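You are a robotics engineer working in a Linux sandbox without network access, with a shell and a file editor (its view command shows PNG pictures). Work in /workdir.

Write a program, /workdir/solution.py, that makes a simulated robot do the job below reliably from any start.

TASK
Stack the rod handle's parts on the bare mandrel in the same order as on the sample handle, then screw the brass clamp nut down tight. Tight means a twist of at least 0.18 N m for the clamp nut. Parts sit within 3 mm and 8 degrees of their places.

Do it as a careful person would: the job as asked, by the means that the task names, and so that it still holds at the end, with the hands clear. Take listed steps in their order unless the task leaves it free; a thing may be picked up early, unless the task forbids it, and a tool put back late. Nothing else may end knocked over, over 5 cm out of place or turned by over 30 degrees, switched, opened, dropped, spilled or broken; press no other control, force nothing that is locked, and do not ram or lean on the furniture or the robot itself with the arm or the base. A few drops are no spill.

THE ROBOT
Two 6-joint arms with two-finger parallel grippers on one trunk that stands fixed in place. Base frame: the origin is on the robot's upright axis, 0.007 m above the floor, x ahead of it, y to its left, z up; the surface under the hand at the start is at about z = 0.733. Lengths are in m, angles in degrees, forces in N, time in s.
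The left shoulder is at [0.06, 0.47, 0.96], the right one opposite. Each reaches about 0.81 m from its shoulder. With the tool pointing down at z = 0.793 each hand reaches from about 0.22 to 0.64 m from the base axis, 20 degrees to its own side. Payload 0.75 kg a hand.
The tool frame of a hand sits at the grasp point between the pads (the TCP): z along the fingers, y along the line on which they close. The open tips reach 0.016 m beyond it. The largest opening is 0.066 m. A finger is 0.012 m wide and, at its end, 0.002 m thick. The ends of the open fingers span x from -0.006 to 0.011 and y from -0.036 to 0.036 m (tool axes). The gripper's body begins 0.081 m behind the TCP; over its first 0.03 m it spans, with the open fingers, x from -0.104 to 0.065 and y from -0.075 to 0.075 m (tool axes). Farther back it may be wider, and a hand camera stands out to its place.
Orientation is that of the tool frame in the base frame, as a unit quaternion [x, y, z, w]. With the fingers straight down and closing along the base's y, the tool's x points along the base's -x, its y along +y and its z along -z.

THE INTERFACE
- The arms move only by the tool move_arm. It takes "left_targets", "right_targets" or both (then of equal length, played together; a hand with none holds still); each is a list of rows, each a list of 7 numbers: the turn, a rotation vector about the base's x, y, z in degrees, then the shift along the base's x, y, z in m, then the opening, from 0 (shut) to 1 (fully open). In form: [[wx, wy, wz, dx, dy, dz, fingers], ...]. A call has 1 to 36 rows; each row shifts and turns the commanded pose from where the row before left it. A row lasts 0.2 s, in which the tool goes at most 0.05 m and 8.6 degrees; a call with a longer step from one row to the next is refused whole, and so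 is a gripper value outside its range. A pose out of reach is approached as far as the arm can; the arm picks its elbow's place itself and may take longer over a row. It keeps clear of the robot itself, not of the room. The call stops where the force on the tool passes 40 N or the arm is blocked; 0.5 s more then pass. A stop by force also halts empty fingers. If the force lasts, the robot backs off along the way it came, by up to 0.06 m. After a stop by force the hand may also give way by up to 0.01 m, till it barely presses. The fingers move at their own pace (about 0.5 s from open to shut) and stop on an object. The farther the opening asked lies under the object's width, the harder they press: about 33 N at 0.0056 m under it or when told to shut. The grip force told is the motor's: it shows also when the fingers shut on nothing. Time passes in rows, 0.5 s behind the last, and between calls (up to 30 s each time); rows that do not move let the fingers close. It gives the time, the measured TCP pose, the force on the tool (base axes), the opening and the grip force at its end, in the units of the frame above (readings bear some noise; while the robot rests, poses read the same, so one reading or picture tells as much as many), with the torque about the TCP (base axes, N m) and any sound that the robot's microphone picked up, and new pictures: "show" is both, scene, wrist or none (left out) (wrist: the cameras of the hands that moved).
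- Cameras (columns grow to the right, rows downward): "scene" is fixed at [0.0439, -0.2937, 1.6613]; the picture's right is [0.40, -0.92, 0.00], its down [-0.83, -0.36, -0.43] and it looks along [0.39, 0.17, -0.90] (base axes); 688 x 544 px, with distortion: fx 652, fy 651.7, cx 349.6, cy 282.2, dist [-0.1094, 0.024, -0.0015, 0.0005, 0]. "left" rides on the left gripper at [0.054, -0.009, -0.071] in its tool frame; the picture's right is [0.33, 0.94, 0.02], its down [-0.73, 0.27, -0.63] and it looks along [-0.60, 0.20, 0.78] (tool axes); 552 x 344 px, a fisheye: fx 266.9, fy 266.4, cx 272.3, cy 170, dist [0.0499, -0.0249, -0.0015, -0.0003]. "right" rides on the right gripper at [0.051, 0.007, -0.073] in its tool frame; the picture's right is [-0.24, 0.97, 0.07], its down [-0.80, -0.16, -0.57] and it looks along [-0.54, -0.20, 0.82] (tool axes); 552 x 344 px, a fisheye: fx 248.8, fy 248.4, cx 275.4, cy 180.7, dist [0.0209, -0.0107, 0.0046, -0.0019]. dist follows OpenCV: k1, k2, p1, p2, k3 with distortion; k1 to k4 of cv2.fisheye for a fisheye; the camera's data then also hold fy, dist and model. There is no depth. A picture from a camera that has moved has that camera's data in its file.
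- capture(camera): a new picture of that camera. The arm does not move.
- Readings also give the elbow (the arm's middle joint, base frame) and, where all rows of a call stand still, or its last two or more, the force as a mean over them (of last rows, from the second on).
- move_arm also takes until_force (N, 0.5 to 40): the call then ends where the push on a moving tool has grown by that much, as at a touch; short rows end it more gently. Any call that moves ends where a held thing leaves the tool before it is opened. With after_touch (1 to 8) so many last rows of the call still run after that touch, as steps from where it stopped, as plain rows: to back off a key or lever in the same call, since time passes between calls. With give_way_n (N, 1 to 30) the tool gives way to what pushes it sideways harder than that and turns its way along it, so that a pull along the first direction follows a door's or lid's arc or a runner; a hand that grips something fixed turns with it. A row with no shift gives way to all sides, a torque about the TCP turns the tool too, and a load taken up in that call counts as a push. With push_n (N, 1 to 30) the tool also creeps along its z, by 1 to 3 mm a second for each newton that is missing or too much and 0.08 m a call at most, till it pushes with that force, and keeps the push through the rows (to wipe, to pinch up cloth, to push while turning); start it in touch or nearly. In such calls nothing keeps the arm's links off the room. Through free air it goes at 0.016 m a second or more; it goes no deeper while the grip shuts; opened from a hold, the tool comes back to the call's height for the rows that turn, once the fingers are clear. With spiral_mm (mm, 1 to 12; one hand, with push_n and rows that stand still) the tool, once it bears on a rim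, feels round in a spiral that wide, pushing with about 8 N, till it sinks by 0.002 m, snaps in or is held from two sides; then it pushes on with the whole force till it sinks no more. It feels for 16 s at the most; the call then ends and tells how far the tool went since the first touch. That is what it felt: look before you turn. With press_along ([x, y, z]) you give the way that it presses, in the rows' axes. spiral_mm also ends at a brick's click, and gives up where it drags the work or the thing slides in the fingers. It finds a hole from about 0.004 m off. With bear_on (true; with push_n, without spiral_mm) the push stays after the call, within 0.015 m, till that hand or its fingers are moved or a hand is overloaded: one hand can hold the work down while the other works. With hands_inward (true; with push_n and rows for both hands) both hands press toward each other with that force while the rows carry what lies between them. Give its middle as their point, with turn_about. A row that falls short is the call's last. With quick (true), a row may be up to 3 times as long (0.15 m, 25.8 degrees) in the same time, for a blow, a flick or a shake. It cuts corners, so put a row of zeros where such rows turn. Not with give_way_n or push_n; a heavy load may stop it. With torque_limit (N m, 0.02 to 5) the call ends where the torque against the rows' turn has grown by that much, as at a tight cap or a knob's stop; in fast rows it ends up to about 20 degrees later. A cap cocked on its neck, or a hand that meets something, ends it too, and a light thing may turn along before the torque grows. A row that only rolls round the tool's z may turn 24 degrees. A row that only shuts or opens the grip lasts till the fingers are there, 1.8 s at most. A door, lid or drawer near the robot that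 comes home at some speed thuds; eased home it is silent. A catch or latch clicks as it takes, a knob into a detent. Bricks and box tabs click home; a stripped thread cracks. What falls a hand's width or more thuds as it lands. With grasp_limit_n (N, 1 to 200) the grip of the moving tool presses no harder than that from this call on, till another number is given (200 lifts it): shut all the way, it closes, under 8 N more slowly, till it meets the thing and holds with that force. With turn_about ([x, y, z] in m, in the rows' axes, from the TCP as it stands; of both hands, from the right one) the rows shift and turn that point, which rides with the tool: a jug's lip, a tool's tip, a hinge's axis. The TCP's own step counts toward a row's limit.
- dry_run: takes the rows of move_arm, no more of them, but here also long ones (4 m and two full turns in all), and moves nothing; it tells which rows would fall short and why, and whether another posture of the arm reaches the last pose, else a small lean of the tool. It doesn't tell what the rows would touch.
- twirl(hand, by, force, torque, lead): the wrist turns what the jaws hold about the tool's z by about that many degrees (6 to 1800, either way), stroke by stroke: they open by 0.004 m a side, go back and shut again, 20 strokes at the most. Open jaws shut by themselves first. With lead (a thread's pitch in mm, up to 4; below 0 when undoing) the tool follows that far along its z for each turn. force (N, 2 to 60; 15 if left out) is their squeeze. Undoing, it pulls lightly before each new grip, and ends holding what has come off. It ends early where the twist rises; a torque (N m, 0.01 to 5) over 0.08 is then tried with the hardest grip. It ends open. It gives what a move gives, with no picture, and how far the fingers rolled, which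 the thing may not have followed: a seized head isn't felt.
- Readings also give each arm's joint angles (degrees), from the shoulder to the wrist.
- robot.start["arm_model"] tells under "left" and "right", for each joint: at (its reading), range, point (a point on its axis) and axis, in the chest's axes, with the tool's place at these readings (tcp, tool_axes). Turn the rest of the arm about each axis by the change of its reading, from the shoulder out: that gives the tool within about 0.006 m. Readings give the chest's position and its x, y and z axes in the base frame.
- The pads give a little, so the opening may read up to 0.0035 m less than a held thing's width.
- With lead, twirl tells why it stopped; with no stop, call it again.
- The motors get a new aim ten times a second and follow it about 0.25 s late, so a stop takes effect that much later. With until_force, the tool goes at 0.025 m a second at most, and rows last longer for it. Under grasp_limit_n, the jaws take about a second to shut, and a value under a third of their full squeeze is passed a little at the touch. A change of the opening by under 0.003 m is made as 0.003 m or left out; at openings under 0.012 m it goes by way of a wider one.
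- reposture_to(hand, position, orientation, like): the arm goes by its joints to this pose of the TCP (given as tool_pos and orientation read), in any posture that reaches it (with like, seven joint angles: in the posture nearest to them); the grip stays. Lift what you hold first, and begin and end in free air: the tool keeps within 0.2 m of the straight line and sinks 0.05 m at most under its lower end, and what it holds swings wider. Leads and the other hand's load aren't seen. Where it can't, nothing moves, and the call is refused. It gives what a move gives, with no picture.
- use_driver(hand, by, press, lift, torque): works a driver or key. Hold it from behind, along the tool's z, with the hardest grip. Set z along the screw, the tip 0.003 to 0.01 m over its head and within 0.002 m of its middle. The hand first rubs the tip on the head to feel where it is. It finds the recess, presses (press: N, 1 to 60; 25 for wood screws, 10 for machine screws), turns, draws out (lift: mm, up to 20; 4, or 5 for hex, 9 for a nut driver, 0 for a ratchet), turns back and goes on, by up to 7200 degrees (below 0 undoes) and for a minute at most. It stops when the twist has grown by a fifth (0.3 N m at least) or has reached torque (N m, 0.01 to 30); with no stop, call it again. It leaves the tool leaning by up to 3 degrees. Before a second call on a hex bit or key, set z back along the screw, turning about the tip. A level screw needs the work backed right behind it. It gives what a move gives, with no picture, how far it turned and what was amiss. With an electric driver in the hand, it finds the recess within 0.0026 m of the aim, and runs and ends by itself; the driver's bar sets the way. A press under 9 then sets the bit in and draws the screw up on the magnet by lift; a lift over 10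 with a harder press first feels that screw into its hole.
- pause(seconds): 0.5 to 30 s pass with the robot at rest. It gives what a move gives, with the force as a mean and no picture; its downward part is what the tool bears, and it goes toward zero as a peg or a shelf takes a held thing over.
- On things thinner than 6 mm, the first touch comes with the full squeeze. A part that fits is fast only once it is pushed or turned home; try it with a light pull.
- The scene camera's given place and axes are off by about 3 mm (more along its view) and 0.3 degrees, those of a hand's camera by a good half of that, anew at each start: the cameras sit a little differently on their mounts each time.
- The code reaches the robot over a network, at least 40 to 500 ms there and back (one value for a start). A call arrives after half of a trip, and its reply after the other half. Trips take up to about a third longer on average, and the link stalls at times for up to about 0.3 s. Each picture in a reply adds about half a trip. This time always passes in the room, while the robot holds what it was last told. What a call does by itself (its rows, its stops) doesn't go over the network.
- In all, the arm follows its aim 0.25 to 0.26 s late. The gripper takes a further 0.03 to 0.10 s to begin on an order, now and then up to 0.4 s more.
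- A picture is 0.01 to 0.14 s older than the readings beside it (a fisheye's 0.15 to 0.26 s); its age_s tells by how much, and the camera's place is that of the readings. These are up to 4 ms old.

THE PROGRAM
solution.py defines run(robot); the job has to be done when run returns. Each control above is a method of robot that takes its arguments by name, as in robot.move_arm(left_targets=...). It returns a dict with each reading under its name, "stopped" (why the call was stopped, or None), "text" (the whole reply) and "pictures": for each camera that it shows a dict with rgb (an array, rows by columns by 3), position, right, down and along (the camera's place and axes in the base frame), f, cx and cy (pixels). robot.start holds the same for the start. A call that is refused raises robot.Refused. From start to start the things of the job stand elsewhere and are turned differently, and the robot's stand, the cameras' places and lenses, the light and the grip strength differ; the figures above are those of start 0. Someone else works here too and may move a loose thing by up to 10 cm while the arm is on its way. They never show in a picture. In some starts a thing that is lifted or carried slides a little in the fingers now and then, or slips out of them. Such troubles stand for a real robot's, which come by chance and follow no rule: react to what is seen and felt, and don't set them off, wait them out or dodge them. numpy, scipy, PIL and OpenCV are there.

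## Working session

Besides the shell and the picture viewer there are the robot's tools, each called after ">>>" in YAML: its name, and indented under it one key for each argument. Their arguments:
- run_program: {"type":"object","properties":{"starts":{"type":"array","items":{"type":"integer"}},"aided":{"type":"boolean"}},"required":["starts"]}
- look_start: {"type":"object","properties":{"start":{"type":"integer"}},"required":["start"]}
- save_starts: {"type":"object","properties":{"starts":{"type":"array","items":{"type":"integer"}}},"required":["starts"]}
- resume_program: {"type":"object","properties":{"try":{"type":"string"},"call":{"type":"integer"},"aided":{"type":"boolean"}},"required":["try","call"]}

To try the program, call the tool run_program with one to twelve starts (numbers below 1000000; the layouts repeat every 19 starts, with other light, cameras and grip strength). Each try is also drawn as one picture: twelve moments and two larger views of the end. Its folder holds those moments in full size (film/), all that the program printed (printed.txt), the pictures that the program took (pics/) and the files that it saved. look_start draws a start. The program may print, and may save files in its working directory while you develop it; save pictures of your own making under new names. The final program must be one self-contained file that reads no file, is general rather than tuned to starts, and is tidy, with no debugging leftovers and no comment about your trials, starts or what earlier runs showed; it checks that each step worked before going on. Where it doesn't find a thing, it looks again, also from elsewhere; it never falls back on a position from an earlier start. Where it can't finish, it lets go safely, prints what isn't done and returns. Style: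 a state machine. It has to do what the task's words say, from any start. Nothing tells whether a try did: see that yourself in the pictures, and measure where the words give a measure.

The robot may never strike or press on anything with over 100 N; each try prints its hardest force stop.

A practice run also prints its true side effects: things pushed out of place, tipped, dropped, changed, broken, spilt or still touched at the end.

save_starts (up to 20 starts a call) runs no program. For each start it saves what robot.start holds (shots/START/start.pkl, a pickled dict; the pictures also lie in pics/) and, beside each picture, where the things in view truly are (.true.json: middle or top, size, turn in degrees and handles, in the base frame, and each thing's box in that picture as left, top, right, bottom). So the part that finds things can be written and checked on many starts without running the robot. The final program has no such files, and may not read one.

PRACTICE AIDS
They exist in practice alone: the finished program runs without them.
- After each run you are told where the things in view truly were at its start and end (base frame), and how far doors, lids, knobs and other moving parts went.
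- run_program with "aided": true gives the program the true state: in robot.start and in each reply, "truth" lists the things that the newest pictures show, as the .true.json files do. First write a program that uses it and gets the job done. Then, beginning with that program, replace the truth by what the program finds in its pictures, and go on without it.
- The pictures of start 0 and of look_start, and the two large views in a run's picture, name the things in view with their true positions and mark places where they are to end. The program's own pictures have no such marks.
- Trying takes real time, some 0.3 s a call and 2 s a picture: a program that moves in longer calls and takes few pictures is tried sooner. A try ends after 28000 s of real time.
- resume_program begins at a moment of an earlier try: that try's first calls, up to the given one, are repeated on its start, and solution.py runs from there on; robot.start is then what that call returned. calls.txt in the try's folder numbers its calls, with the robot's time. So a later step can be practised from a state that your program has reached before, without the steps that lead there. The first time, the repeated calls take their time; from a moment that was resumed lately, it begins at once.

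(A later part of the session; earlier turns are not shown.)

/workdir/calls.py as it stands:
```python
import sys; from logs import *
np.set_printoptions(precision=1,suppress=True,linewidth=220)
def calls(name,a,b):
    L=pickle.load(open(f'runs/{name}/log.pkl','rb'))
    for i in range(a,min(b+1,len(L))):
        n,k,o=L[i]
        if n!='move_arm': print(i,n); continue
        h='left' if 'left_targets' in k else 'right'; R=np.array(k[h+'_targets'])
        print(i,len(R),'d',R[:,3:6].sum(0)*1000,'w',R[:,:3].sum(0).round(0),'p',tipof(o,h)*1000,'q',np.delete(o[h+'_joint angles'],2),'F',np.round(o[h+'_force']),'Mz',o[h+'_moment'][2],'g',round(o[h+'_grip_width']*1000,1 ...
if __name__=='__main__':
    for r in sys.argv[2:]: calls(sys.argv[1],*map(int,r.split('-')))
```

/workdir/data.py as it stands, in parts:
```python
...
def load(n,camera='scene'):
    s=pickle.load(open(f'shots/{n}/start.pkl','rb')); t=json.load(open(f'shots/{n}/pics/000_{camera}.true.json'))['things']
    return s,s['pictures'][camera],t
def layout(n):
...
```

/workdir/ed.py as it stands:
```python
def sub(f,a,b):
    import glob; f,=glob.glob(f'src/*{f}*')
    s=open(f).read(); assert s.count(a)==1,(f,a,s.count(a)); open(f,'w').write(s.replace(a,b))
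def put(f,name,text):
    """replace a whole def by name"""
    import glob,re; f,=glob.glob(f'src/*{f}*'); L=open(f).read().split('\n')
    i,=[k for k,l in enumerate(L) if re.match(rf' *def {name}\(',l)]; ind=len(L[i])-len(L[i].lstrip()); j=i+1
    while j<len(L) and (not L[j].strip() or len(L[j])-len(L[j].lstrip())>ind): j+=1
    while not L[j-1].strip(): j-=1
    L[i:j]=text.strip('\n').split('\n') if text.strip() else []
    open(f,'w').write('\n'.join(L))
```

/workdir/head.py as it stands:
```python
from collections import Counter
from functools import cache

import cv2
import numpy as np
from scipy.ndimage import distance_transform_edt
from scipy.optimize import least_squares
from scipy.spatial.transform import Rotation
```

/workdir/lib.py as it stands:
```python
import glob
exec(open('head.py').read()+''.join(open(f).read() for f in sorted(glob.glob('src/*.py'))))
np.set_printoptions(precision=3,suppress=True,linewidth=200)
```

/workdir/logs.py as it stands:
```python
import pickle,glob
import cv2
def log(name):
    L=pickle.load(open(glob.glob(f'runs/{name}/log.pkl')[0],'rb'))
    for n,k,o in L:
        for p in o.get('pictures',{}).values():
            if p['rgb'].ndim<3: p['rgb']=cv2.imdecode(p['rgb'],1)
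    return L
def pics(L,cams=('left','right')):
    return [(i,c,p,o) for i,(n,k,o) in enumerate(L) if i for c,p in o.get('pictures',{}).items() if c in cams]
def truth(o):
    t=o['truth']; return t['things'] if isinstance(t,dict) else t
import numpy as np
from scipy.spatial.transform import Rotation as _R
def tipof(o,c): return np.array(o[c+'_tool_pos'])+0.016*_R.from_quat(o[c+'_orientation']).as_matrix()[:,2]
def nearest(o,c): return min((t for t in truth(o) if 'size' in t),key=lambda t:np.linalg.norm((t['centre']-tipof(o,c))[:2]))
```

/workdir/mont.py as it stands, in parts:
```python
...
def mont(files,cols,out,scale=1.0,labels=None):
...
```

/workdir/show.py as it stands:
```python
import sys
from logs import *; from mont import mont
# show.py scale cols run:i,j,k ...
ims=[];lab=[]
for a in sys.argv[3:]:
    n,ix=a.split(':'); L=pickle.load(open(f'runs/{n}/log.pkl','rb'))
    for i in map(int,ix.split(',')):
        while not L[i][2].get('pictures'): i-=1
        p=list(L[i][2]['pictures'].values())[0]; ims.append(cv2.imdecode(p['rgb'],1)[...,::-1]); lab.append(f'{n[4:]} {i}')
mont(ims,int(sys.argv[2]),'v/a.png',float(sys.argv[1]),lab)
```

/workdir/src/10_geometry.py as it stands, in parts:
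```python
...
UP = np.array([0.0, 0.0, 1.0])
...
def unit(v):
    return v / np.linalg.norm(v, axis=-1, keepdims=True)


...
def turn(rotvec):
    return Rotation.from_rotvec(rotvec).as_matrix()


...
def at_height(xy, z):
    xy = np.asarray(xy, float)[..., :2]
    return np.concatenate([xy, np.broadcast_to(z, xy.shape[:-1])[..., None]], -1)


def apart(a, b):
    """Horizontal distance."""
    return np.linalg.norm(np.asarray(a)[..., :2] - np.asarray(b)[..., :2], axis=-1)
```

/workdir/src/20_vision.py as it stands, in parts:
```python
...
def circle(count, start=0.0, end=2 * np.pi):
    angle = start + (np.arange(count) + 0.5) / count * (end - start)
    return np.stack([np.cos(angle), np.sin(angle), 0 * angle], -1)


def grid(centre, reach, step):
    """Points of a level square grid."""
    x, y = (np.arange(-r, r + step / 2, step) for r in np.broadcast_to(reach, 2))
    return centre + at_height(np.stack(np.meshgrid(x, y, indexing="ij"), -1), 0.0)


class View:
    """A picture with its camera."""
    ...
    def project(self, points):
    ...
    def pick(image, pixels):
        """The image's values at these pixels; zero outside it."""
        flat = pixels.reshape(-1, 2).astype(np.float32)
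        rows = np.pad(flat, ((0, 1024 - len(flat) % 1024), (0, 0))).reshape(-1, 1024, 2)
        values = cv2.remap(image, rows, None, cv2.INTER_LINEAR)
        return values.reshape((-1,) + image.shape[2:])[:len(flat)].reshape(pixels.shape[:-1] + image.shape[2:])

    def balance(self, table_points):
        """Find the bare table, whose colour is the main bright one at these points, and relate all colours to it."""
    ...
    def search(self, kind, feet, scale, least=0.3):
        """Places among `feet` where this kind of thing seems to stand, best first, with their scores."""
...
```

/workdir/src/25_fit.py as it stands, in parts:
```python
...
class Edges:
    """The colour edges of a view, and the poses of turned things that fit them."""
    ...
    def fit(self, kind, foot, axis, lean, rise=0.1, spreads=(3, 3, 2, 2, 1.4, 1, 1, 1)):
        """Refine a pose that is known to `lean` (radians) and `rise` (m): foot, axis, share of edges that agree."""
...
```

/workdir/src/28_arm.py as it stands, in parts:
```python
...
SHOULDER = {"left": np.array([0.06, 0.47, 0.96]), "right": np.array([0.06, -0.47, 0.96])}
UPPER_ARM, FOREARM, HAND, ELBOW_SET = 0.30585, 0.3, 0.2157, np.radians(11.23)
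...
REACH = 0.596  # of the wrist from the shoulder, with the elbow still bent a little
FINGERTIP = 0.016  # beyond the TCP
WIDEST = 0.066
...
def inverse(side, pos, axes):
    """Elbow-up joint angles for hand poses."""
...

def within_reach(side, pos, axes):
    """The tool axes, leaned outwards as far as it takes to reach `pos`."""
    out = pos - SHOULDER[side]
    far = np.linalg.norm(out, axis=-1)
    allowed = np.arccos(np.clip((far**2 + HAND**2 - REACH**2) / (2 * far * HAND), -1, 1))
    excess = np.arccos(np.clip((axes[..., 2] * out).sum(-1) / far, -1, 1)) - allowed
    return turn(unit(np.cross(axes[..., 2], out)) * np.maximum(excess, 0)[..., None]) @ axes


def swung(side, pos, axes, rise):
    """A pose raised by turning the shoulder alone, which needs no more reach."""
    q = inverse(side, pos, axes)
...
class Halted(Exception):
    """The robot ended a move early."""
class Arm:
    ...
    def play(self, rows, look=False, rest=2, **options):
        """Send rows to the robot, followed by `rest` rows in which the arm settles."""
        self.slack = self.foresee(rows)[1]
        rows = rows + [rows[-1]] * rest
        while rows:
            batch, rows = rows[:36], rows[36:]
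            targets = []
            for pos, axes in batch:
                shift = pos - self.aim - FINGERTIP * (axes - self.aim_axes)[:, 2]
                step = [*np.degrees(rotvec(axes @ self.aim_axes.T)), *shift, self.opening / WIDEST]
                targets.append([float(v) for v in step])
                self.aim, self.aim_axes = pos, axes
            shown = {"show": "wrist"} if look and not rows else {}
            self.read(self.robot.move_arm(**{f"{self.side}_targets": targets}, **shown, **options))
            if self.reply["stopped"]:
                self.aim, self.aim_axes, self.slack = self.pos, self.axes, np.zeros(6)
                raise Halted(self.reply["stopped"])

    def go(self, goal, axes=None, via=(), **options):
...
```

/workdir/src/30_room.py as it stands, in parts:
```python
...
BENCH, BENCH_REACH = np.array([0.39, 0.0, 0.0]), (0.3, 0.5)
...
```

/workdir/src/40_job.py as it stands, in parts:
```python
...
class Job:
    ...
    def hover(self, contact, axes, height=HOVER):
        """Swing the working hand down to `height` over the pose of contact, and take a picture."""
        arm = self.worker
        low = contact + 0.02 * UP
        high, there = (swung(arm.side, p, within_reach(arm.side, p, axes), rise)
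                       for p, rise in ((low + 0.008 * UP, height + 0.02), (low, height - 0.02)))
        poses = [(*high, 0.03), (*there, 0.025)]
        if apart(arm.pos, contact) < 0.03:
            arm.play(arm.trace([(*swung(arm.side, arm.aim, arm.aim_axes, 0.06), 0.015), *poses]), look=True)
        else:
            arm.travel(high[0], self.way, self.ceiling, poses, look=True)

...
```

>>> run_program:
  starts: [2,10,1,4]
  aided: true

```text
start 2: the program crashed; ended at 321 s after 180 calls; force stops 0; side effects: rh rear is still touched; picture: runs/021_start2/film.png
truly, at the start (base frame, m): mandrel stand middle [0.291, 0.022, 0.843], turned -55.0 degrees; butt ring middle [0.321, 0.192, 0.737], turned 96.0 degrees; trim ring middle [0.202, -0.009, 0.734], turned 155.0 degrees; long cork grip middle [0.399, -0.223, 0.753], turned 8.0 degrees; burl ring middle [0.346, -0.211, 0.736], turned 38.0 degrees; trim ring middle [0.396, 0.006, 0.734], turned -174.0 degrees; rod reel seat middle [0.342, -0.068, 0.758], turned 106.0 degrees; trim ring middle [0.276, -0.171, 0.734], turned 116.0 degrees; short cork grip middle [0.248, 0.175, 0.742], turned 125.0 degrees; burl ring middle [0.313, -0.129, 0.736], turned -115.0 degrees; winding check middle [0.328, 0.234, 0.735], turned -33.0 degrees; clamp nut middle [0.405, -0.089, 0.737], turned 160.0 degrees; lid middle [0.465, 0.068, 0.94], turned -45.0 degrees; water bottle middle [0.465, 0.068, 0.837], turned -45.0 degrees; sample rod handle middle [0.393, 0.184, 0.845], turned -95.0 degrees; spooler plug middle [0.534, 0.163, 0.792], turned -88.0 degrees
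truly, at the end (base frame, m): mandrel stand middle [0.291, 0.022, 0.843], turned -55.0 degrees; butt ring middle [0.291, 0.022, 0.757], turned -178.0 degrees; trim ring middle [0.291, 0.022, 0.768], turned -67.0 degrees; long cork grip middle [0.372, -0.067, 0.96], turned 8.0 degrees; burl ring middle [0.346, -0.211, 0.736], turned 38.0 degrees; trim ring middle [0.396, 0.006, 0.734], turned -174.0 degrees; rod reel seat middle [0.342, -0.068, 0.758], turned 106.0 degrees; trim ring middle [0.246, -0.072, 0.734], turned 107.0 degrees; short cork grip middle [0.248, 0.175, 0.742], turned 125.0 degrees; burl ring middle [0.313, -0.129, 0.736], turned -115.0 degrees; winding check middle [0.328, 0.234, 0.735], turned -33.0 degrees; clamp nut middle [0.405, -0.089, 0.737], turned 160.0 degrees; lid middle [0.465, 0.068, 0.94], turned -45.0 degrees; water bottle middle [0.465, 0.068, 0.837], turned -45.0 degrees; soaking tub middle [0.528, -0.087, 0.771], turned -88.0 degrees; sample rod handle middle [0.393, 0.184, 0.845], turned -95.0 degrees
truly, parts that move: power switch turns from -12 (shut) to 12 (open) degrees: 12 at the start, 12 to 12 on the way, 12 at the end; jog button slides from 0 (shut) to 4 (open) mm: -0 at the start, -0 to -0 on the way, -0 at the end; speed dial turns from 0 (shut) to 240 (open) degrees: 0 at the start, 0 to 0 on the way, 0 at the end; motor shaft turns from 0 (shut) to 360 (open) degrees: -0 at the start, -0 to -0 on the way, -0 at the end; run switch turns from -22 (shut) to 22 (open) degrees: -22 at the start, -22 to -22 on the way, -22 at the end
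12 order False
Traceback (most recent call last):
  File "solution.py", line 1162, in run
    while state: state=state()
                       ~~~~~^^
  File "solution.py", line 1059, in put_down
    arm.sink(spot[2] - 0.02)
    ~~~~~~~~^^^^^^^^^^^^^^^^
  File "solution.py", line 625, in sink
    self.play([swung(self.side, self.aim, self.aim_axes, -step) if lost else (self.aim - step * UP, self.aim_axes)], rest=1)
    ~~~~~~~~~^^^^^^^^^^^^^^^^^^^^^^^^^^^^^^^^^^^^^^^^^^^^^^^^^^^^^^^^^^^^^^^^^^^^^^^^^^^^^^^^^^^^^^^^^^^^^^^^^^^^^^^^^^^^^^^
  File "solution.py", line 585, in play
    self.read(self.robot.move_arm(**{f"{self.side}_targets": targets}, **shown, **options))
              ~~~~~~~~~~~~~~~~~~~^^^^^^^^^^^^^^^^^^^^^^^^^^^^^^^^^^^^^^^^^^^^^^^^^^^^^^^^^
  File "solution.py", line 1134, in f
    o=getattr(s.r,name)(**k); s.log.append((name,k,o)); s.last=o; return o
Refused: -2.3653595183226743 is not a number from -1.5 to 1.5

start 10: the program ran to its end; ended at 69 s after 17 calls; force stops 0; side effects: none; picture: runs/021_start10/film.png
truly, at the start (base frame, m): mandrel stand middle [0.268, -0.17, 0.86], turned 179.0 degrees; butt ring middle [0.245, 0.068, 0.748], turned 139.0 degrees; trim ring middle [0.2, 0.023, 0.745], turned 144.0 degrees; long cork grip middle [0.377, -0.158, 0.765], turned 80.0 degrees; burl ring middle [0.31, 0.124, 0.747], turned -41.0 degrees; trim ring middle [0.363, -0.052, 0.745], turned 5.0 degrees; rod reel seat middle [0.365, 0.036, 0.771], turned 70.0 degrees; trim ring middle [0.275, 0.034, 0.745], turned -176.0 degrees; short cork grip middle [0.239, 0.217, 0.754], turned 41.0 degrees; burl ring middle [0.266, -0.014, 0.747], turned 94.0 degrees; winding check middle [0.363, 0.089, 0.746], turned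 -47.0 degrees; clamp nut middle [0.214, -0.037, 0.749], turned -28.0 degrees; lid middle [0.511, 0.075, 0.951], turned -109.0 degrees; water bottle middle [0.511, 0.075, 0.848], turned -109.0 degrees; power switch middle [0.527, -0.408, 0.844], turned to 12.0 degrees (shut -12.0, open 12.0); jog button middle [0.528, -0.406, 0.817], slid to -0.0 (shut 0.0, open 0.004)
truly, at the end (base frame, m): mandrel stand middle [0.268, -0.17, 0.86], turned 179.0 degrees; butt ring middle [0.245, 0.068, 0.748], turned 139.0 degrees; trim ring middle [0.2, 0.023, 0.745], turned 144.0 degrees; long cork grip middle [0.377, -0.158, 0.765], turned 80.0 degrees; burl ring middle [0.31, 0.124, 0.747], turned -41.0 degrees; trim ring middle [0.363, -0.052, 0.745], turned 5.0 degrees; rod reel seat middle [0.365, 0.036, 0.771], turned 70.0 degrees; trim ring middle [0.275, 0.034, 0.745], turned -176.0 degrees; short cork grip middle [0.239, 0.217, 0.754], turned 41.0 degrees; burl ring middle [0.266, -0.014, 0.747], turned 94.0 degrees; winding check middle [0.363, 0.089, 0.746], turned -47.0 degrees; clamp nut middle [0.214, -0.037, 0.749], turned -28.0 degrees; take-up spool middle [0.46, -0.592, 0.825], turned -24.0 degrees; motor shaft middle [0.479, -0.55, 0.825], turned to -0.0 degrees (shut 0.0, open 360.0); line guide middle [0.551, -0.565, 0.843], slid to 0.0 (shut -0.05, open 0.036); power switch middle [0.527, -0.408, 0.844], turned to 12.0 degrees (shut -12.0, open 12.0)
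truly, parts that move: power switch turns from -12 (shut) to 12 (open) degrees: 12 at the start, 12 to 12 on the way, 12 at the end; jog button slides from 0 (shut) to 4 (open) mm: -0 at the start, -0 to -0 on the way, -0 at the end; speed dial turns from 0 (shut) to 240 (open) degrees: 0 at the start, 0 to 0 on the way, 0 at the end; run switch turns from -22 (shut) to 22 (open) degrees: -22 at the start, -22 to -22 on the way, -22 at the end; motor shaft turns from 0 (shut) to 360 (open) degrees: -0 at the start, -0 to -0 on the way, -0 at the end; line guide slides from -50 (shut) to 36 (open) mm: 0 at the start, 0 to 0 on the way, 0 at the end
Setback: the stand is not where it was
Setback: the stand is not where it was
Setback: the stand is not where it was
Setback: the stand is not where it was
Setback: the stand is not where it was

start 1: the program crashed; ended at 96 s after 48 calls; force stops 0; side effects: rh butt is still touched; picture: runs/021_start1/film.png
truly, at the start (base frame, m): mandrel stand middle [0.495, -0.032, 0.851], turned -100.0 degrees; butt ring middle [0.403, -0.186, 0.745], turned 86.0 degrees; trim ring middle [0.416, 0.036, 0.743], turned -79.0 degrees; long cork grip middle [0.374, -0.03, 0.761], turned -119.0 degrees; burl ring middle [0.414, -0.073, 0.744], turned -5.0 degrees; trim ring middle [0.399, -0.286, 0.743], turned -75.0 degrees; rod reel seat middle [0.453, -0.29, 0.767], turned -1.0 degrees; trim ring middle [0.452, -0.131, 0.743], turned 85.0 degrees; short cork grip middle [0.48, 0.049, 0.751], turned -9.0 degrees; burl ring middle [0.457, -0.187, 0.744], turned -167.0 degrees; winding check middle [0.524, -0.181, 0.744], turned -33.0 degrees; clamp nut middle [0.346, -0.112, 0.746], turned -76.0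 degrees; sample rod handle middle [0.531, 0.113, 0.853], turned -87.0 degrees; lid middle [0.608, -0.029, 0.949], turned -99.0 degrees; water bottle middle [0.608, -0.029, 0.845], turned -99.0 degrees; power switch middle [0.686, -0.524, 0.841], turned to 12.0 degrees (shut -12.0, open 12.0)
truly, at the end (base frame, m): mandrel stand middle [0.495, -0.032, 0.851], turned -100.0 degrees; butt ring middle [0.419, -0.173, 1.023], turned 81.0 degrees; trim ring middle [0.416, 0.036, 0.743], turned -79.0 degrees; long cork grip middle [0.374, -0.03, 0.761], turned -119.0 degrees; burl ring middle [0.414, -0.073, 0.744], turned -5.0 degrees; trim ring middle [0.399, -0.286, 0.743], turned -75.0 degrees; rod reel seat middle [0.453, -0.29, 0.767], turned -1.0 degrees; trim ring middle [0.452, -0.131, 0.743], turned 85.0 degrees; short cork grip middle [0.48, 0.049, 0.751], turned -9.0 degrees; burl ring middle [0.457, -0.187, 0.744], turned -167.0 degrees; winding check middle [0.524, -0.181, 0.744], turned -33.0 degrees; clamp nut middle [0.346, -0.112, 0.746], turned -76.0 degrees; lid middle [0.608, -0.029, 0.949], turned -99.0 degrees; water bottle middle [0.608, -0.029, 0.845], turned -99.0 degrees; soaking tub middle [0.66, -0.194, 0.774], turned -92.0 degrees; sample rod handle middle [0.531, 0.113, 0.853], turned -87.0 degrees
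truly, parts that move: power switch turns from -12 (shut) to 12 (open) degrees: 12 at the start, 12 to 12 on the way, 12 at the end; jog button slides from 0 (shut) to 4 (open) mm: -0 at the start, -0 to -0 on the way, -0 at the end; speed dial turns from 0 (shut) to 240 (open) degrees: 0 at the start, 0 to 0 on the way, 0 at the end
12 order True
Traceback (most recent call last):
  File "solution.py", line 1162, in run
    while state: state=state()
                       ~~~~~^^
  File "solution.py", line 1104, in thread
    stopped = arm.sink(contact[2] - (0.014 if self.sole is None else depth), 0.009)
  File "solution.py", line 625, in sink
    self.play([swung(self.side, self.aim, self.aim_axes, -step) if lost else (self.aim - step * UP, self.aim_axes)], rest=1)
    ~~~~~~~~~^^^^^^^^^^^^^^^^^^^^^^^^^^^^^^^^^^^^^^^^^^^^^^^^^^^^^^^^^^^^^^^^^^^^^^^^^^^^^^^^^^^^^^^^^^^^^^^^^^^^^^^^^^^^^^^
  File "solution.py", line 585, in play
    self.read(self.robot.move_arm(**{f"{self.side}_targets": targets}, **shown, **options))
              ~~~~~~~~~~~~~~~~~~~^^^^^^^^^^^^^^^^^^^^^^^^^^^^^^^^^^^^^^^^^^^^^^^^^^^^^^^^^
  File "solution.py", line 1134, in f
    o=getattr(s.r,name)(**k); s.log.append((name,k,o)); s.last=o; return o
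Refused: -1.7337894039039932 is not a number from -1.5 to 1.5

start 4: the program ran to its end; ended at 1456 s after 870 calls; force stops 0; side effects: rh nut is still touched; picture: runs/021_start4/film.png
truly, at the start (base frame, m): mandrel stand middle [0.321, 0.133, 0.849], turned -163.0 degrees; butt ring middle [0.367, -0.038, 0.743], turned 4.0 degrees; trim ring middle [0.244, 0.255, 0.74], turned 103.0 degrees; long cork grip middle [0.437, 0.059, 0.759], turned 63.0 degrees; burl ring middle [0.31, -0.035, 0.742], turned -64.0 degrees; trim ring middle [0.334, -0.11, 0.74], turned -47.0 degrees; rod reel seat middle [0.306, 0.031, 0.764], turned -164.0 degrees; trim ring middle [0.38, 0.271, 0.74], turned -34.0 degrees; short cork grip middle [0.339, 0.219, 0.748], turned -36.0 degrees; burl ring middle [0.454, 0.146, 0.742], turned 162.0 degrees; winding check middle [0.379, -0.113, 0.741], turned 34.0 degrees; clamp nut middle [0.372, 0.021, 0.743], turned 152.0 degrees; lid middle [0.521, 0.168, 0.946], turned -21.0 degrees; sample rod handle middle [0.456, 0.266, 0.85], turned -87.0 degrees; water bottle middle [0.521, 0.168, 0.843], turned -21.0 degrees; spooler plug middle [0.559, 0.256, 0.798], turned -85.0 degrees
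truly, at the end (base frame, m): mandrel stand middle [0.321, 0.132, 0.849], turned -163.0 degrees; butt ring middle [0.321, 0.132, 0.763], turned -164.0 degrees; trim ring middle [0.321, 0.133, 0.773], turned -118.0 degrees; long cork grip middle [0.321, 0.132, 0.799], turned 60.0 degrees; burl ring middle [0.321, 0.132, 0.827], turned -68.0 degrees; trim ring middle [0.321, 0.133, 0.836], turned 13.0 degrees; rod reel seat middle [0.321, 0.133, 0.868], turned -125.0 degrees; trim ring middle [0.321, 0.132, 0.899], turned -38.0 degrees; short cork grip middle [0.321, 0.132, 0.915], turned 90.0 degrees; burl ring middle [0.321, 0.132, 0.933], turned -176.0 degrees; winding check middle [0.321, 0.132, 0.943], turned -2.0 degrees; clamp nut middle [0.321, 0.132, 0.965], turned 23.0 degrees; lid middle [0.521, 0.168, 0.946], turned -22.0 degrees; water bottle middle [0.521, 0.168, 0.843], turned -22.0 degrees; sample rod handle middle [0.456, 0.266, 0.85], turned -87.0 degrees; spooler plug middle [0.559, 0.256, 0.798], turned -85.0 degrees
truly, parts that move: power switch turns from -12 (shut) to 12 (open) degrees: 12 at the start, 12 to 12 on the way, 12 at the end; speed dial turns from 0 (shut) to 240 (open) degrees: 0 at the start, 0 to 0 on the way, 0 at the end
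12 order True
Setback: the blue ring is not where it was
870 nut at 870
```

```bash
cd /workdir; python calls.py 021_start1 30-48 | cut -c1-150; python calls.py 021_start2 168-180 | cut -c1-150; cat runs/021_start10/notes.txt | head
```

```text
30 36 d [414.8 588.6  24.5] w [ -1.   1. -31.] p [ 414.8 -175.2 1065.6] q [  32.    38.6   30.5   20.5  125.1 -128.3] F [-10.  -6.  -7.] Mz -0.13 g 25
31 36 d [416.7 587.9  24.4] w [ -1.   1. -31.] p [ 418.7 -170.7 1063.7] q [  32.1   39.8   28.5   20.7  124.9 -127.8] F [-12.  -7.  -8.] Mz -0.4 g 25.
32 36 d [417.9 586.4  24.4] w [ -1.   1. -31.] p [ 417.6 -171.2 1060.5] q [  32.2   40.    29.    20.7  125.  -127.7] F [4. 2. 3.] Mz -0.02 g 25.9 
33 2 d [0. 0. 0.] w [0. 0. 0.] p [ 417.6 -171.2 1060.5] q [  32.2   40.    29.1   20.7  125.  -127.7] F [4. 3. 2.] Mz -0.02 g 25.9 
34 2 d [ 0.  0. -2.] w [0. 0. 0.] p [ 417.3 -171.2 1054.9] q [  32.2   40.1   30.2   20.6  124.7 -127.6] F [8. 4. 4.] Mz 0.06 g 25.9 
35 2 d [ 0.  0. -2.] w [0. 0. 0.] p [ 417.  -171.2 1052.5] q [  32.2   40.1   30.7   20.6  124.4 -128. ] F [2. 1. 0.] Mz 0.06 g 25.9 
36 2 d [ 0.  0. -2.] w [0. 0. 0.] p [ 417.7 -170.7 1049.4] q [  32.2   40.2   31.3   20.5  124.  -128.2] F [8. 5. 4.] Mz 0.04 g 25.9 
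37 2 d [ 0.  0. -2.] w [0. 0. 0.] p [ 418.1 -170.3 1040.6] q [  32.2   40.2   33.    20.3  123.  -128.7] F [7. 4. 1.] Mz 0.03 g 25.9 
38 2 d [ 0.  0. -2.] w [0. 0. 0.] p [ 418.4 -170.  1038.7] q [  32.2   40.2   33.4   20.2  122.7 -128.8] F [12.  8.  4.] Mz 0.03 g 25.9 
39 2 d [ 0.  0. -2.] w [0. 0. 0.] p [ 418.6 -169.7 1037. ] q [  32.2   40.1   34.    20.1  122.3 -129. ] F [13.  8.  4.] Mz 0.04 g 25.9 
40 2 d [ 0.  0. -2.] w [0. 0. 0.] p [ 418.6 -169.8 1034.5] q [  32.2   39.7   35.2   20.   121.5 -129.3] F [12.  8.  4.] Mz 0.06 g 25.9 
41 2 d [ 0.  0. -2.] w [0. 0. 0.] p [ 418.1 -170.1 1032.5] q [  32.2   39.3   36.4   19.8  120.9 -129.6] F [11.  7.  4.] Mz 0.06 g 25.9 
42 2 d [ 0.  0. -2.] w [0. 0. 0.] p [ 417.9 -170.  1031. ] q [  32.2   39.    37.2   19.7  120.3 -129.8] F [12.  8.  4.] Mz 0.02 g 25.9 
43 2 d [ 0.  0. -2.] w [0. 0. 0.] p [ 418.  -169.9 1028.7] q [  32.2   38.7   38.2   19.6  119.6 -130.1] F [12.  7.  4.] Mz 0.05 g 25.9 
44 2 d [ 0.  0. -2.] w [0. 0. 0.] p [ 417.8 -170.3 1027. ] q [  32.2   38.5   38.9   19.5  119.2 -130.3] F [12.  7.  4.] Mz 0.06 g 25.9 
45 2 d [ 0.  0. -2.] w [0. 0. 0.] p [ 417.1 -170.7 1024.5] q [  32.2   38.2   40.    19.3  118.5 -130.6] F [12.  7.  4.] Mz 0.03 g 25.9 
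46 2 d [ 0.  0. -2.] w [0. 0. 0.] p [ 417.2 -170.8 1022.7] q [  32.2   37.9   40.9   19.2  117.9 -130.8] F [12.  6.  4.] Mz 0.03 g 25.9 
47 2 d [ 0.  0. -2.] w [0. 0. 0.] p [ 417.6 -170.6 1022.6] q [  32.2   37.8   40.9   19.2  117.7 -130.9] F [8. 5. 3.] Mz 0.05 g 25.9 
168 36 d [-125.7  631.8 -313.9] w [0. 0. 0.] p [377.1 -85.2 983.3] q [  44.8   54.3   16.9   16.4  126.1 -132.4] F [2. 1. 1.] Mz 0.08 g 25.1 
169 36 d [-125.7  631.8 -313.9] w [0. 0. 0.] p [373.5 -78.2 981.7] q [  45.7   55.2   15.4   16.4  126.  -131.7] F [-3. -4. -0.] Mz -0.01 g 25.1 
170 30 d [ -97.7  491.4 -244.2] w [0. 0. 0.] p [372.4 -73.1 976.6] q [  46.    55.6   15.8   16.6  124.9 -131.3] F [2. 1. 2.] Mz 0.04 g 25.1 
171 2 d [ 0.  0. -2.] w [0. 0. 0.] p [372.4 -72.7 970. ] q [  46.    55.6   17.2   16.6  124.  -131.5] F [3. 3. 1.] Mz 0.05 g 25.1 
172 2 d [ 0.  0. -2.] w [0. 0. 0.] p [372.7 -72.8 956.7] q [  46.    55.6   20.1   16.3  122.5 -132.1] F [8. 8. 2.] Mz 0.05 g 25.1 
173 2 d [ 0.  0. -2.] w [0. 0. 0.] p [371.6 -72.5 953.9] q [  46.1   54.6   22.6   16.1  121.1 -132.5] F [ 2.  2. -2.] Mz -0.04 g 25.1 
174 2 d [ 0.  0. -2.] w [0. 0. 0.] p [371.7 -72.9 952. ] q [  46.    54.    24.1   15.9  120.2 -132.8] F [10. 10.  3.] Mz 0.04 g 25.1 
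175 2 d [ 0.  0. -2.] w [0. 0. 0.] p [371.5 -73.5 950.1] q [  46.    53.4   25.7   15.7  119.3 -133.1] F [10. 12.  2.] Mz 0.04 g 25.1 
176 2 d [ 0.  0. -2.] w [0. 0. 0.] p [371.7 -73.5 948.6] q [  46.    53.2   26.4   15.6  118.7 -133.3] F [11. 10.  2.] Mz 0.06 g 25.1 
177 2 d [ 0.  0. -2.] w [0. 0. 0.] p [371.3 -73.7 946.1] q [  46.    52.8   27.6   15.5  118.  -133.6] F [11. 12.  2.] Mz 0.07 g 25.1 
178 2 d [ 0.  0. -2.] w [0. 0. 0.] p [371.1 -73.9 943.9] q [  46.    52.4   28.9   15.4  117.2 -133.8] F [10. 11.  2.] Mz 0.03 g 25.1 
179 2 d [ 0.  0. -2.] w [0. 0. 0.] p [371.5 -73.3 943.4] q [  46.    52.3   29.    15.4  116.9 -133.9] F [10. 10.  2.] Mz 0.01 g 25.1 cat: runs/021_start10/notes.txt: No such file or directory
```

```bash
cd /workdir && python calls.py 021_start1 22-28 | cut -c1-150; tail -12 runs/021_start1/notes.txt | cut -c1-150;  python calls.py 021_start2 156-162 | cut -c1-150; python - <<'E'
import pickle
L=pickle.load(open('runs/021_start1/log.pkl','rb'))
for i in (25,26,27): print(i,[l for l in L[i][2]['text'].split('\n') if not l.startswith(('left','right_','chest','time_s'))])
print({k:[j['range'] for j in v['joints']] if 'joints' in v else v.keys() for k,v in L[0][2]['arm_model'].items() if k in('left','right')})
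E
```

```text
22 2 d [ 0.  0. -2.] w [0. 0. 0.] p [ 403.6 -184.1  744.6] q [  32.    46.2   80.7   17.4   69.3 -147.4] F [0. 1. 1.] Mz 0.05 g 42.9 
23 2 d [ 0.  0. -2.] w [0. 0. 0.] p [ 403.6 -183.9  744.1] q [  32.    46.3   80.7   17.5   69.1 -147.5] F [-0.  0.  5.] Mz 0.05 g 43.2 
24 2 d [-0.8 -0.5 -2. ] w [-0.  0. -0.] p [ 403.8 -184.   744. ] q [  31.9   46.3   80.7   17.6   69.1 -147.5] F [ 5.  3. 13.] Mz 0.14 g 43.2 
25 3 d [2.7 1.7 7. ] w [ 0. -1. -0.] p [ 403.8 -184.   744.2] q [  31.9   46.3   80.7   17.7   69.1 -147.4] F [3. 1. 6.] Mz 0.07 g 43.2 
26 3 d [0. 0. 0.] w [0. 0. 0.] p [ 404.1 -185.4  743.8] q [  31.8   46.3   80.8   17.5   69.2 -147.3] F [ 0. -1.  8.] Mz 0.03 g 26.2 
27 4 d [ 4.3  2.7 86.9] w [ 1. -1. -0.] p [ 403.9 -183.8  813.6] q [  31.8   39.1   79.2   17.    77.9 -145. ] F [-1. -1. -3.] Mz -0.04 g 25.9 
28 31 d [ 77.2 147.1 184.6] w [  -2.    7. -125.] p [ 412.6 -178.4 1066.3] q [  31.8   37.9   31.8   20.4  125.2 -128.8] F [-12.  -8.  -6.] Mz -0.15 g
6 tip [495.3 -28.4 965.6] scale 0.922 table 0.7426 [-2.3 -1.2  0. ] [45. 21.] [-3.1 -2.2  4.7 -3.3 -4.   6.8 -3.  -1.1  3.1]
9 rehearse [496.2 -28.9 965.6] rod [  0.3  -0.9 223.1] stray [0.6 0.  0. ]
12 sample [528.  112.  742.6] 0.03 0.32 ['butt ring', 'blue ring', 'long cork', 'burl ring', 'red ring', 'reel seat', 'blue ring', 'short cork', 'burl
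12 order True
14 butt ring right [ 396.4 -183.8] [170.  21.] 0.017 0.029
15    part [   9.1    2.9 -106.2] dz 2 [ 1.4 -0.8] 0.92 0.94 {'reel': 0.61, 'wind': 0.18}
16    part [  2.9  -0.7 -40.8] dz 0 [0.2 1.1] 0.95 0.91 {'reel': 0.49}
25    touch True -0.6 [ 0.3 -0.7 -0.2] 0.77
25       off [ 0.9 -1.  -2.2] 7.6
26    held [1.  0.6 2.5] [-0.4  1.3] 0.82 0.0262
28    held [0.4 0.7 3.2] [2.6 1.3] 0.77 0.0259
28    tip [ 7.8  3.2 -0. ] [-1.7  2.9  0. ] False hover 101
156 2 d [ 0.  0. -2.] w [0. 0. 0.] p [ 394.4 -228.2  744.8] q [  31.4   44.6   84.1    9.    72.2 -158.2] F [-6. -4.  2.] Mz 0.03 g 41.6 
157 2 d [ 0.  0. -2.] w [0. 0. 0.] p [ 394.5 -228.2  742.6] q [  31.4   44.8   84.1    9.    71.9 -158.3] F [-6. -3.  1.] Mz 0.04 g 41.6 
158 2 d [ 0.  0. -2.] w [0. 0. 0.] p [ 394.5 -228.2  740.9] q [  31.4   45.    84.1    9.    71.7 -158.3] F [-5. -3.  2.] Mz 0.03 g 41.6 
159 2 d [ 0.  0. -2.] w [0. 0. 0.] p [ 394.6 -228.5  738.7] q [  31.4   45.3   84.1    9.    71.5 -158.4] F [-6. -3.  3.] Mz 0.02 g 41.6 
160 2 d [ 0.  0. -2.] w [0. 0. 0.] p [ 394.2 -228.5  736.8] q [  31.4   45.5   84.1    9.1   71.3 -158.4] F [-6. -3.  2.] Mz 0.0 g 41.6 
161 2 d [ 0.  0. -2.] w [0. 0. 0.] p [ 394.4 -228.5  736.6] q [  31.3   45.5   84.1    9.1   71.2 -158.6] F [-7. -3.  5.] Mz 0.05 g 41.3 
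162 2 d [-0.9 -0.5 -2. ] w [-0.  0. -0.] p [ 394.5 -228.3  736.6] q [  31.3   45.7   83.9    9.1   71.4 -158.8] F [-10.  -6.  10.] Mz -0.01 g 40.9 
25 ["right joints allow a turn about the tool's z of: [320.0, -20.0]"]
26 ["right joints allow a turn about the tool's z of: [320.0, -20.0]"]
27 ["right joints allow a turn about the tool's z of: [320.0, -30.0]"]
{'left': dict_keys(['at', 'range', 'point', 'axis', 'slides', 'tcp', 'tool_axes']), 'right': dict_keys(['at', 'range', 'point', 'axis', 'slides', 'tcp', 'tool_axes'])}
```

```bash
cd /workdir && python calls.py 021_start2 164-167 | cut -c1-150; python - <<'E'
import pickle
from lib import *
L=pickle.load(open('runs/021_start1/log.pkl','rb'))
for i in (28,29): print(i,[l for l in L[i][2]['text'].split('\n') if not l.startswith(('left','right_','chest','time_s'))], L[i][2].keys() if i==28 else '')
print(L[0][2]['arm_model']['right']['range'])
E
```

```text
164 3 d [0. 0. 0.] w [0. 0. 0.] p [ 396.5 -228.   736.5] q [  31.2   45.7   83.7    9.2   71.4 -158.8] F [-2. -2.  4.] Mz 0.06 g 25.1 
165 4 d [ 4.4  2.7 85.8] w [ 1. -1. -0.] p [ 398.9 -226.6  807.4] q [  31.2   38.3   82.1    8.8   80.4 -157.5] F [-1. -1. -4.] Mz -0.02 g 25.1 
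166 36 d [-105.7  336.1  -34.2] w [  -4.    4. -138.] p [ 407.8 -221.2 1054.2] q [  31.2   33.3   42.3   10.6  125.5 -149.7] F [-7. -4. -5.] Mz -0.04 
167 36 d [-125.7  631.8 -313.9] w [0. 0. 0.] p [379.8 -93.6 990.6] q [  44.    52.2   19.7   16.   125.6 -133.7] F [2. 2. 1.] Mz 0.05 g 25.1 
28 ['right hand out of reach, approached as far as the arm can: row 7 (row 7: joint 5 at its end (1 is at the shoulder); short by 0.007 m and 0.0 degrees)', "right joints allow a turn about the tool's z of: [300.0, -40.0]"] dict_keys(['stopped', 'text', 'time_s', 'left_tool_pos', 'left_orientation', 'left_force', 'left_moment', 'left_grip_width', 'left_finger_force', 'left_joint angles', 'left_elbow', 'right_tool_pos', 'right_orientation', 'right_force', 'right_moment', 'right_grip_width', 'right_finger_force', 'right_joint angles', 'right_elbow', 'right hand out of reach, approached as far as the arm can', "right joints allow a turn about the tool's z of", 'chest position', 'chest axes', 'truth', 'pictures'])
29 ['right hand out of reach, approached as far as the arm can: row 1 (row 1: joint 5 at its end (1 is at the shoulder); short by 0.017 m and 1.0 degrees)', "right joints allow a turn about the tool's z of: [300.0, -40.0]"] 
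[[-175.0, 175.0], [-104.0, 70.0], [0.0, 0.0], [2.0, 178.0], [-175.0, 175.0], [-105.0, 126.0], [-175.0, 175.0]]
```

```bash
cd /workdir && python - <<'E'
from ed import *
put('arm','within_reach','''
def within_reach(side, pos, axes):
    """The tool axes, leaned outwards as far as it takes for the arm to reach `pos` and the wrist to bend."""
    out = pos - SHOULDER[side]
    far, pivot = np.linalg.norm(out), unit(np.cross(axes[:, 2], out))
    allowed = np.arccos(np.clip((far**2 + HAND**2 - REACH**2) / (2 * far * HAND), -1, 1))
    axes = turn(pivot * max(np.arccos(axes[:, 2] @ out / far) - allowed, 0)) @ axes
    while inverse(side, pos, axes)[4] > WRIST_BEND:
        axes = turn(pivot * 0.005) @ axes
    return axes
''')
sub('arm','FINGERTIP = 0.016','WRIST_BEND = np.radians(123)\nFINGERTIP = 0.016')
sub('arm','''            if self.reply["stopped"]:
                self.aim, self.aim_axes, self.slack = self.pos, self.axes, np.zeros(6)
                raise Halted(self.reply["stopped"])
''','''            if self.reply["stopped"] or "out of reach" in self.reply["text"]:
                self.aim, self.aim_axes, self.slack = self.pos, self.axes, np.zeros(6)
                raise Halted(self.reply["stopped"] or "out of reach")
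''')
E
python show.py 0.8 3 021_start10:4,5,7 021_start4:870 021_start2:12 021_start4:12; python calls.py 021_start10 3-7 | cut -c1-150; python calls.py 021_start4 868-870 | cut -c1-150
```

```text
3 capture
4 22 d [ 206.3 -438.8  -83.1] w [ -2.  -2. -44.] p [446.2 101.6 983. ] q [43.5 36.  48.1  0.4 93.1 -0.2] F [-3.  2.  0.] Mz 0.01 g 65.9 
5 18 d [-206.3  438.8   83.1] w [ 2.  2. 44.] p [ 242.9  539.8 1068.4] q [-21.5 -30.  113.4   0.5  97.7 -21.6] F [4. 2. 3.] Mz 0.06 g 65.9 
6 capture
7 22 d [ 206.  -439.8  -85.5] w [ -2.  -2. -44.] p [443.7 100.7 980.7] q [43.7 35.4 49.6  0.5 92.   0.1] F [-1.  1.  1.] Mz -0.04 g 65.9 
868 2 d [ 0.  0. -2.] w [0. 0. 0.] p [315.2 126.7 961.5] q [52.2 16.8 83.3  2.3 82.9 -1.7] F [ 0. -1.  3.] Mz 0.02 g 25.4 
869 2 d [ 0.  0. -2.] w [0. 0. 0.] p [315.1 126.6 959.3] q [52.2 16.9 83.8  2.3 82.4 -1.9] F [ 0. -2.  3.] Mz -0.01 g 25.4 
870 3 d [0. 0. 0.] w [0. 0. 0.] p [315.1 126.7 959.3] q [52.2 16.9 83.8  2.3 82.4 -1.9] F [ 1. -3.  3.] Mz -0.01 g 25.4 
```

View /workdir/v/a.png

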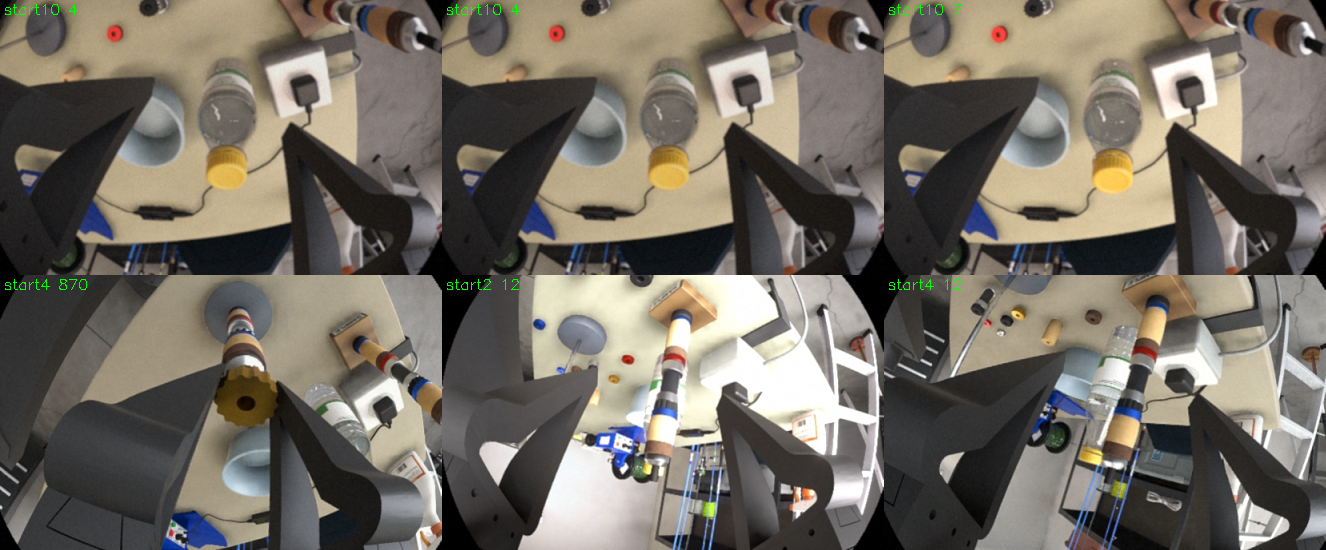

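```bash
cd /workdir && cat > t4.py <<'E'
from lib import *; from data import *; from logs import *
def scenes():
    for d in sorted(glob.glob('runs/02*_start*')):
        L=pickle.load(open(d+'/log.pkl','rb')); P=pics(L,('scene',))
        if P: p=P[0][2]; p['rgb']=cv2.imdecode(p['rgb'],1); yield d[5:],int(d.split('start')[1]),p
if __name__=='__main__':
  for name,n,p in list(scenes())+[(n,n,load(n)[1]) for n in range(39)]:
    m=[t for t in layout(n) if t['name']=='mandrel stand'][0]
    v=View(p); v.balance(grid(BENCH+0.738*UP,(0.15,0.25),0.01)); e=Edges(v,0.955); o=[]
    for sc,f in v.search('stand',grid(BENCH+0.738*UP,BENCH_REACH,0.004),0.955,0.15):
        foot,ax,ag=e.fit('stand',f,UP,lean=1e-3,spreads=(4,3,2,2,1,1))
        o.append(f"{'*' if apart(f,m['centre'])<0.03 else ''}{sc:.2f}/{ag:.2f}/{(foot[2]-0.738)*1000:.0f}")
    print(name,*o[:3],end=' | ')
E
python t4.py
```

```text
020_start0 *0.89/0.95/-36 0.30/0.14/-25 0.26/0.21/16 | 020_start1 *0.91/0.91/-34 0.32/0.29/107 0.32/0.23/-26 | 020_start8 *0.95/0.88/-40 0.38/0.44/49 0.32/0.23/-193 | 021_start1 *0.91/0.91/-34 0.32/0.29/107 0.32/0.23/-26 | 021_start10 0.66/0.70/-182 0.41/0.02/-58 0.37/0.19/37 | 021_start2 *0.89/0.94/-44 0.48/0.57/88 0.29/0.12/-17 | 021_start4 *0.95/0.95/-39 0.38/0.21/76 0.36/0.13/-16 | 0 *0.89/0.94/-35 0.22/0.15/75 0.21/0.09/2 | 1 *0.92/0.92/-34 0.34/0.23/-52 0.33/0.29/119 | 2 *0.88/0.93/-45 0.50/0.54/1 0.29/0.09/-37 | 3 *0.76/0.94/-23 0.42/0.38/10 0.35/0.35/-142 | 4 *0.95/0.94/-40 0.62/0.33/3 0.38/0.13/-30 | 5 *0.94/0.98/-41 0.45/0.32/-83 0.42/0.30/-135 | 6 *0.82/0.70/29 0.49/0.22/21 0.40/0.51/58 | 7 *0.89/0.94/-5 0.29/0.02/30 0.26/0.11/-62 | 8 *0.85/0.75/-44 0.39/0.64/-19 0.29/0.42/-185 | 9 *0.75/0.90/35 0.20/0.47/135 0.17/0.59/-17 | 10 0.66/0.68/-183 0.39/0.03/-49 0.36/0.19/86 | 11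 *0.55/0.59/32 0.38/0.19/-85 0.37/0.31/-49 | 12 *0.94/0.91/-12 0.44/0.27/-25 0.40/0.26/-27 | 13 *0.66/0.79/-52 0.28/0.27/-42 0.21/0.32/238 | 14 *0.61/0.66/-3 0.49/0.14/-220 0.45/0.18/-17 | 15 *0.94/0.95/-12 0.38/0.20/-41 0.34/0.34/40 | 16 *0.58/0.27/-40 0.41/0.20/139 0.25/0.08/-18 | 17 *0.94/0.95/-34 0.39/0.25/73 0.34/0.07/15 | 18 *0.91/0.94/41 0.29/0.29/184 0.26/0.18/31 | 19 0.55/0.30/-120 0.42/0.62/291 *0.42/0.45/-75 | 20 *0.94/0.98/-34 0.74/0.50/-20 0.41/0.32/134 | 21 *0.92/0.98/-34 0.44/0.39/47 0.39/0.37/134 | 22 *0.79/0.88/-23 0.42/0.33/15 0.40/0.50/16 | 23 0.57/0.30/-78 *0.43/0.28/15 0.35/0.06/-114 | 24 *0.90/0.95/-51 0.35/0.44/-70 0.22/0.20/-13 | 25 *0.87/0.72/30 0.21/0.02/-28 0.21/0.37/-157 | 26 *0.93/0.96/-15 0.57/0.35/-247 0.36/0.09/3 | 27 *0.89/0.93/-28 0.52/0.33/-98 0.44/0.23/-46 | 28 *0.86/0.93/30 0.77/0.39/-26 0.38/0.39/185 | 29 *0.93/0.96/22 0.33/0.30/145 0.32/0.44/-222 | 30 *0.87/0.93/29 0.79/0.32/-66 0.40/0.13/59 | 31 *0.92/0.91/-5 0.49/0.04/-8 0.41/0.32/-38 | 32 *0.64/0.72/-37 0.43/0.36/-131 0.39/0.29/53 | 33 *0.79/0.88/-11 0.33/0.54/69 0.32/0.13/-67 | 34 *0.91/0.99/-13 0.36/0.52/235 0.34/0.24/-114 | 35 *0.47/0.58/11 0.21/0.44/27 | 36 *0.92/0.97/-21 0.53/0.49/-37 0.40/0.29/80 | 37 *0.46/0.56/-66 0.25/0.19/-68 0.23/0.20/15 | 38 *0.96/0.94/-43 0.42/0.30/-70 0.40/0.31/-76 | 
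```

```bash
cd /workdir && cat > t6.py <<'E'
from lib import *; from data import *; from mont import mont
out=[]
for n in range(39):
    s,p,T=load(n); m=[t for t in layout(n) if t['name']=='mandrel stand'][0]
    v=View(p); v.balance(grid(BENCH+0.738*UP,(0.15,0.25),0.01))
    f=at_height(m['centre'],m['foot_top_z'][0]+0.017)
    t=np.median(v.pick(v.tones,v.project(f+circle(24)*0.028)),0); out.append(t)
    if n in(10,11,13,14,19,23,35,37): print(n,t.round(2),end=' ')
print(np.median(out,0),np.percentile(out,[5,95],axis=0))
mont([load(n)[1]['rgb'][150:450,150:550,::-1] for n in (10,29)],2,'v/a.png',1.3)
E
python t6.py
```

```text
10 [-0.51 -0.06  0.31] 11 [-0.22 -0.11  0.09] 13 [-0.57 -0.11  0.13] 14 [-0.47 -0.12  0.23] 19 [-0.39 -0.05  0.16] 23 [-0.34 -0.09  0.15] 35 [-0.47 -0.07  0.08] 37 [-0.4  -0.17  0.17] [-0.389 -0.079  0.169] [[-0.536 -0.117  0.09 ]
 [-0.288 -0.038  0.238]]
```

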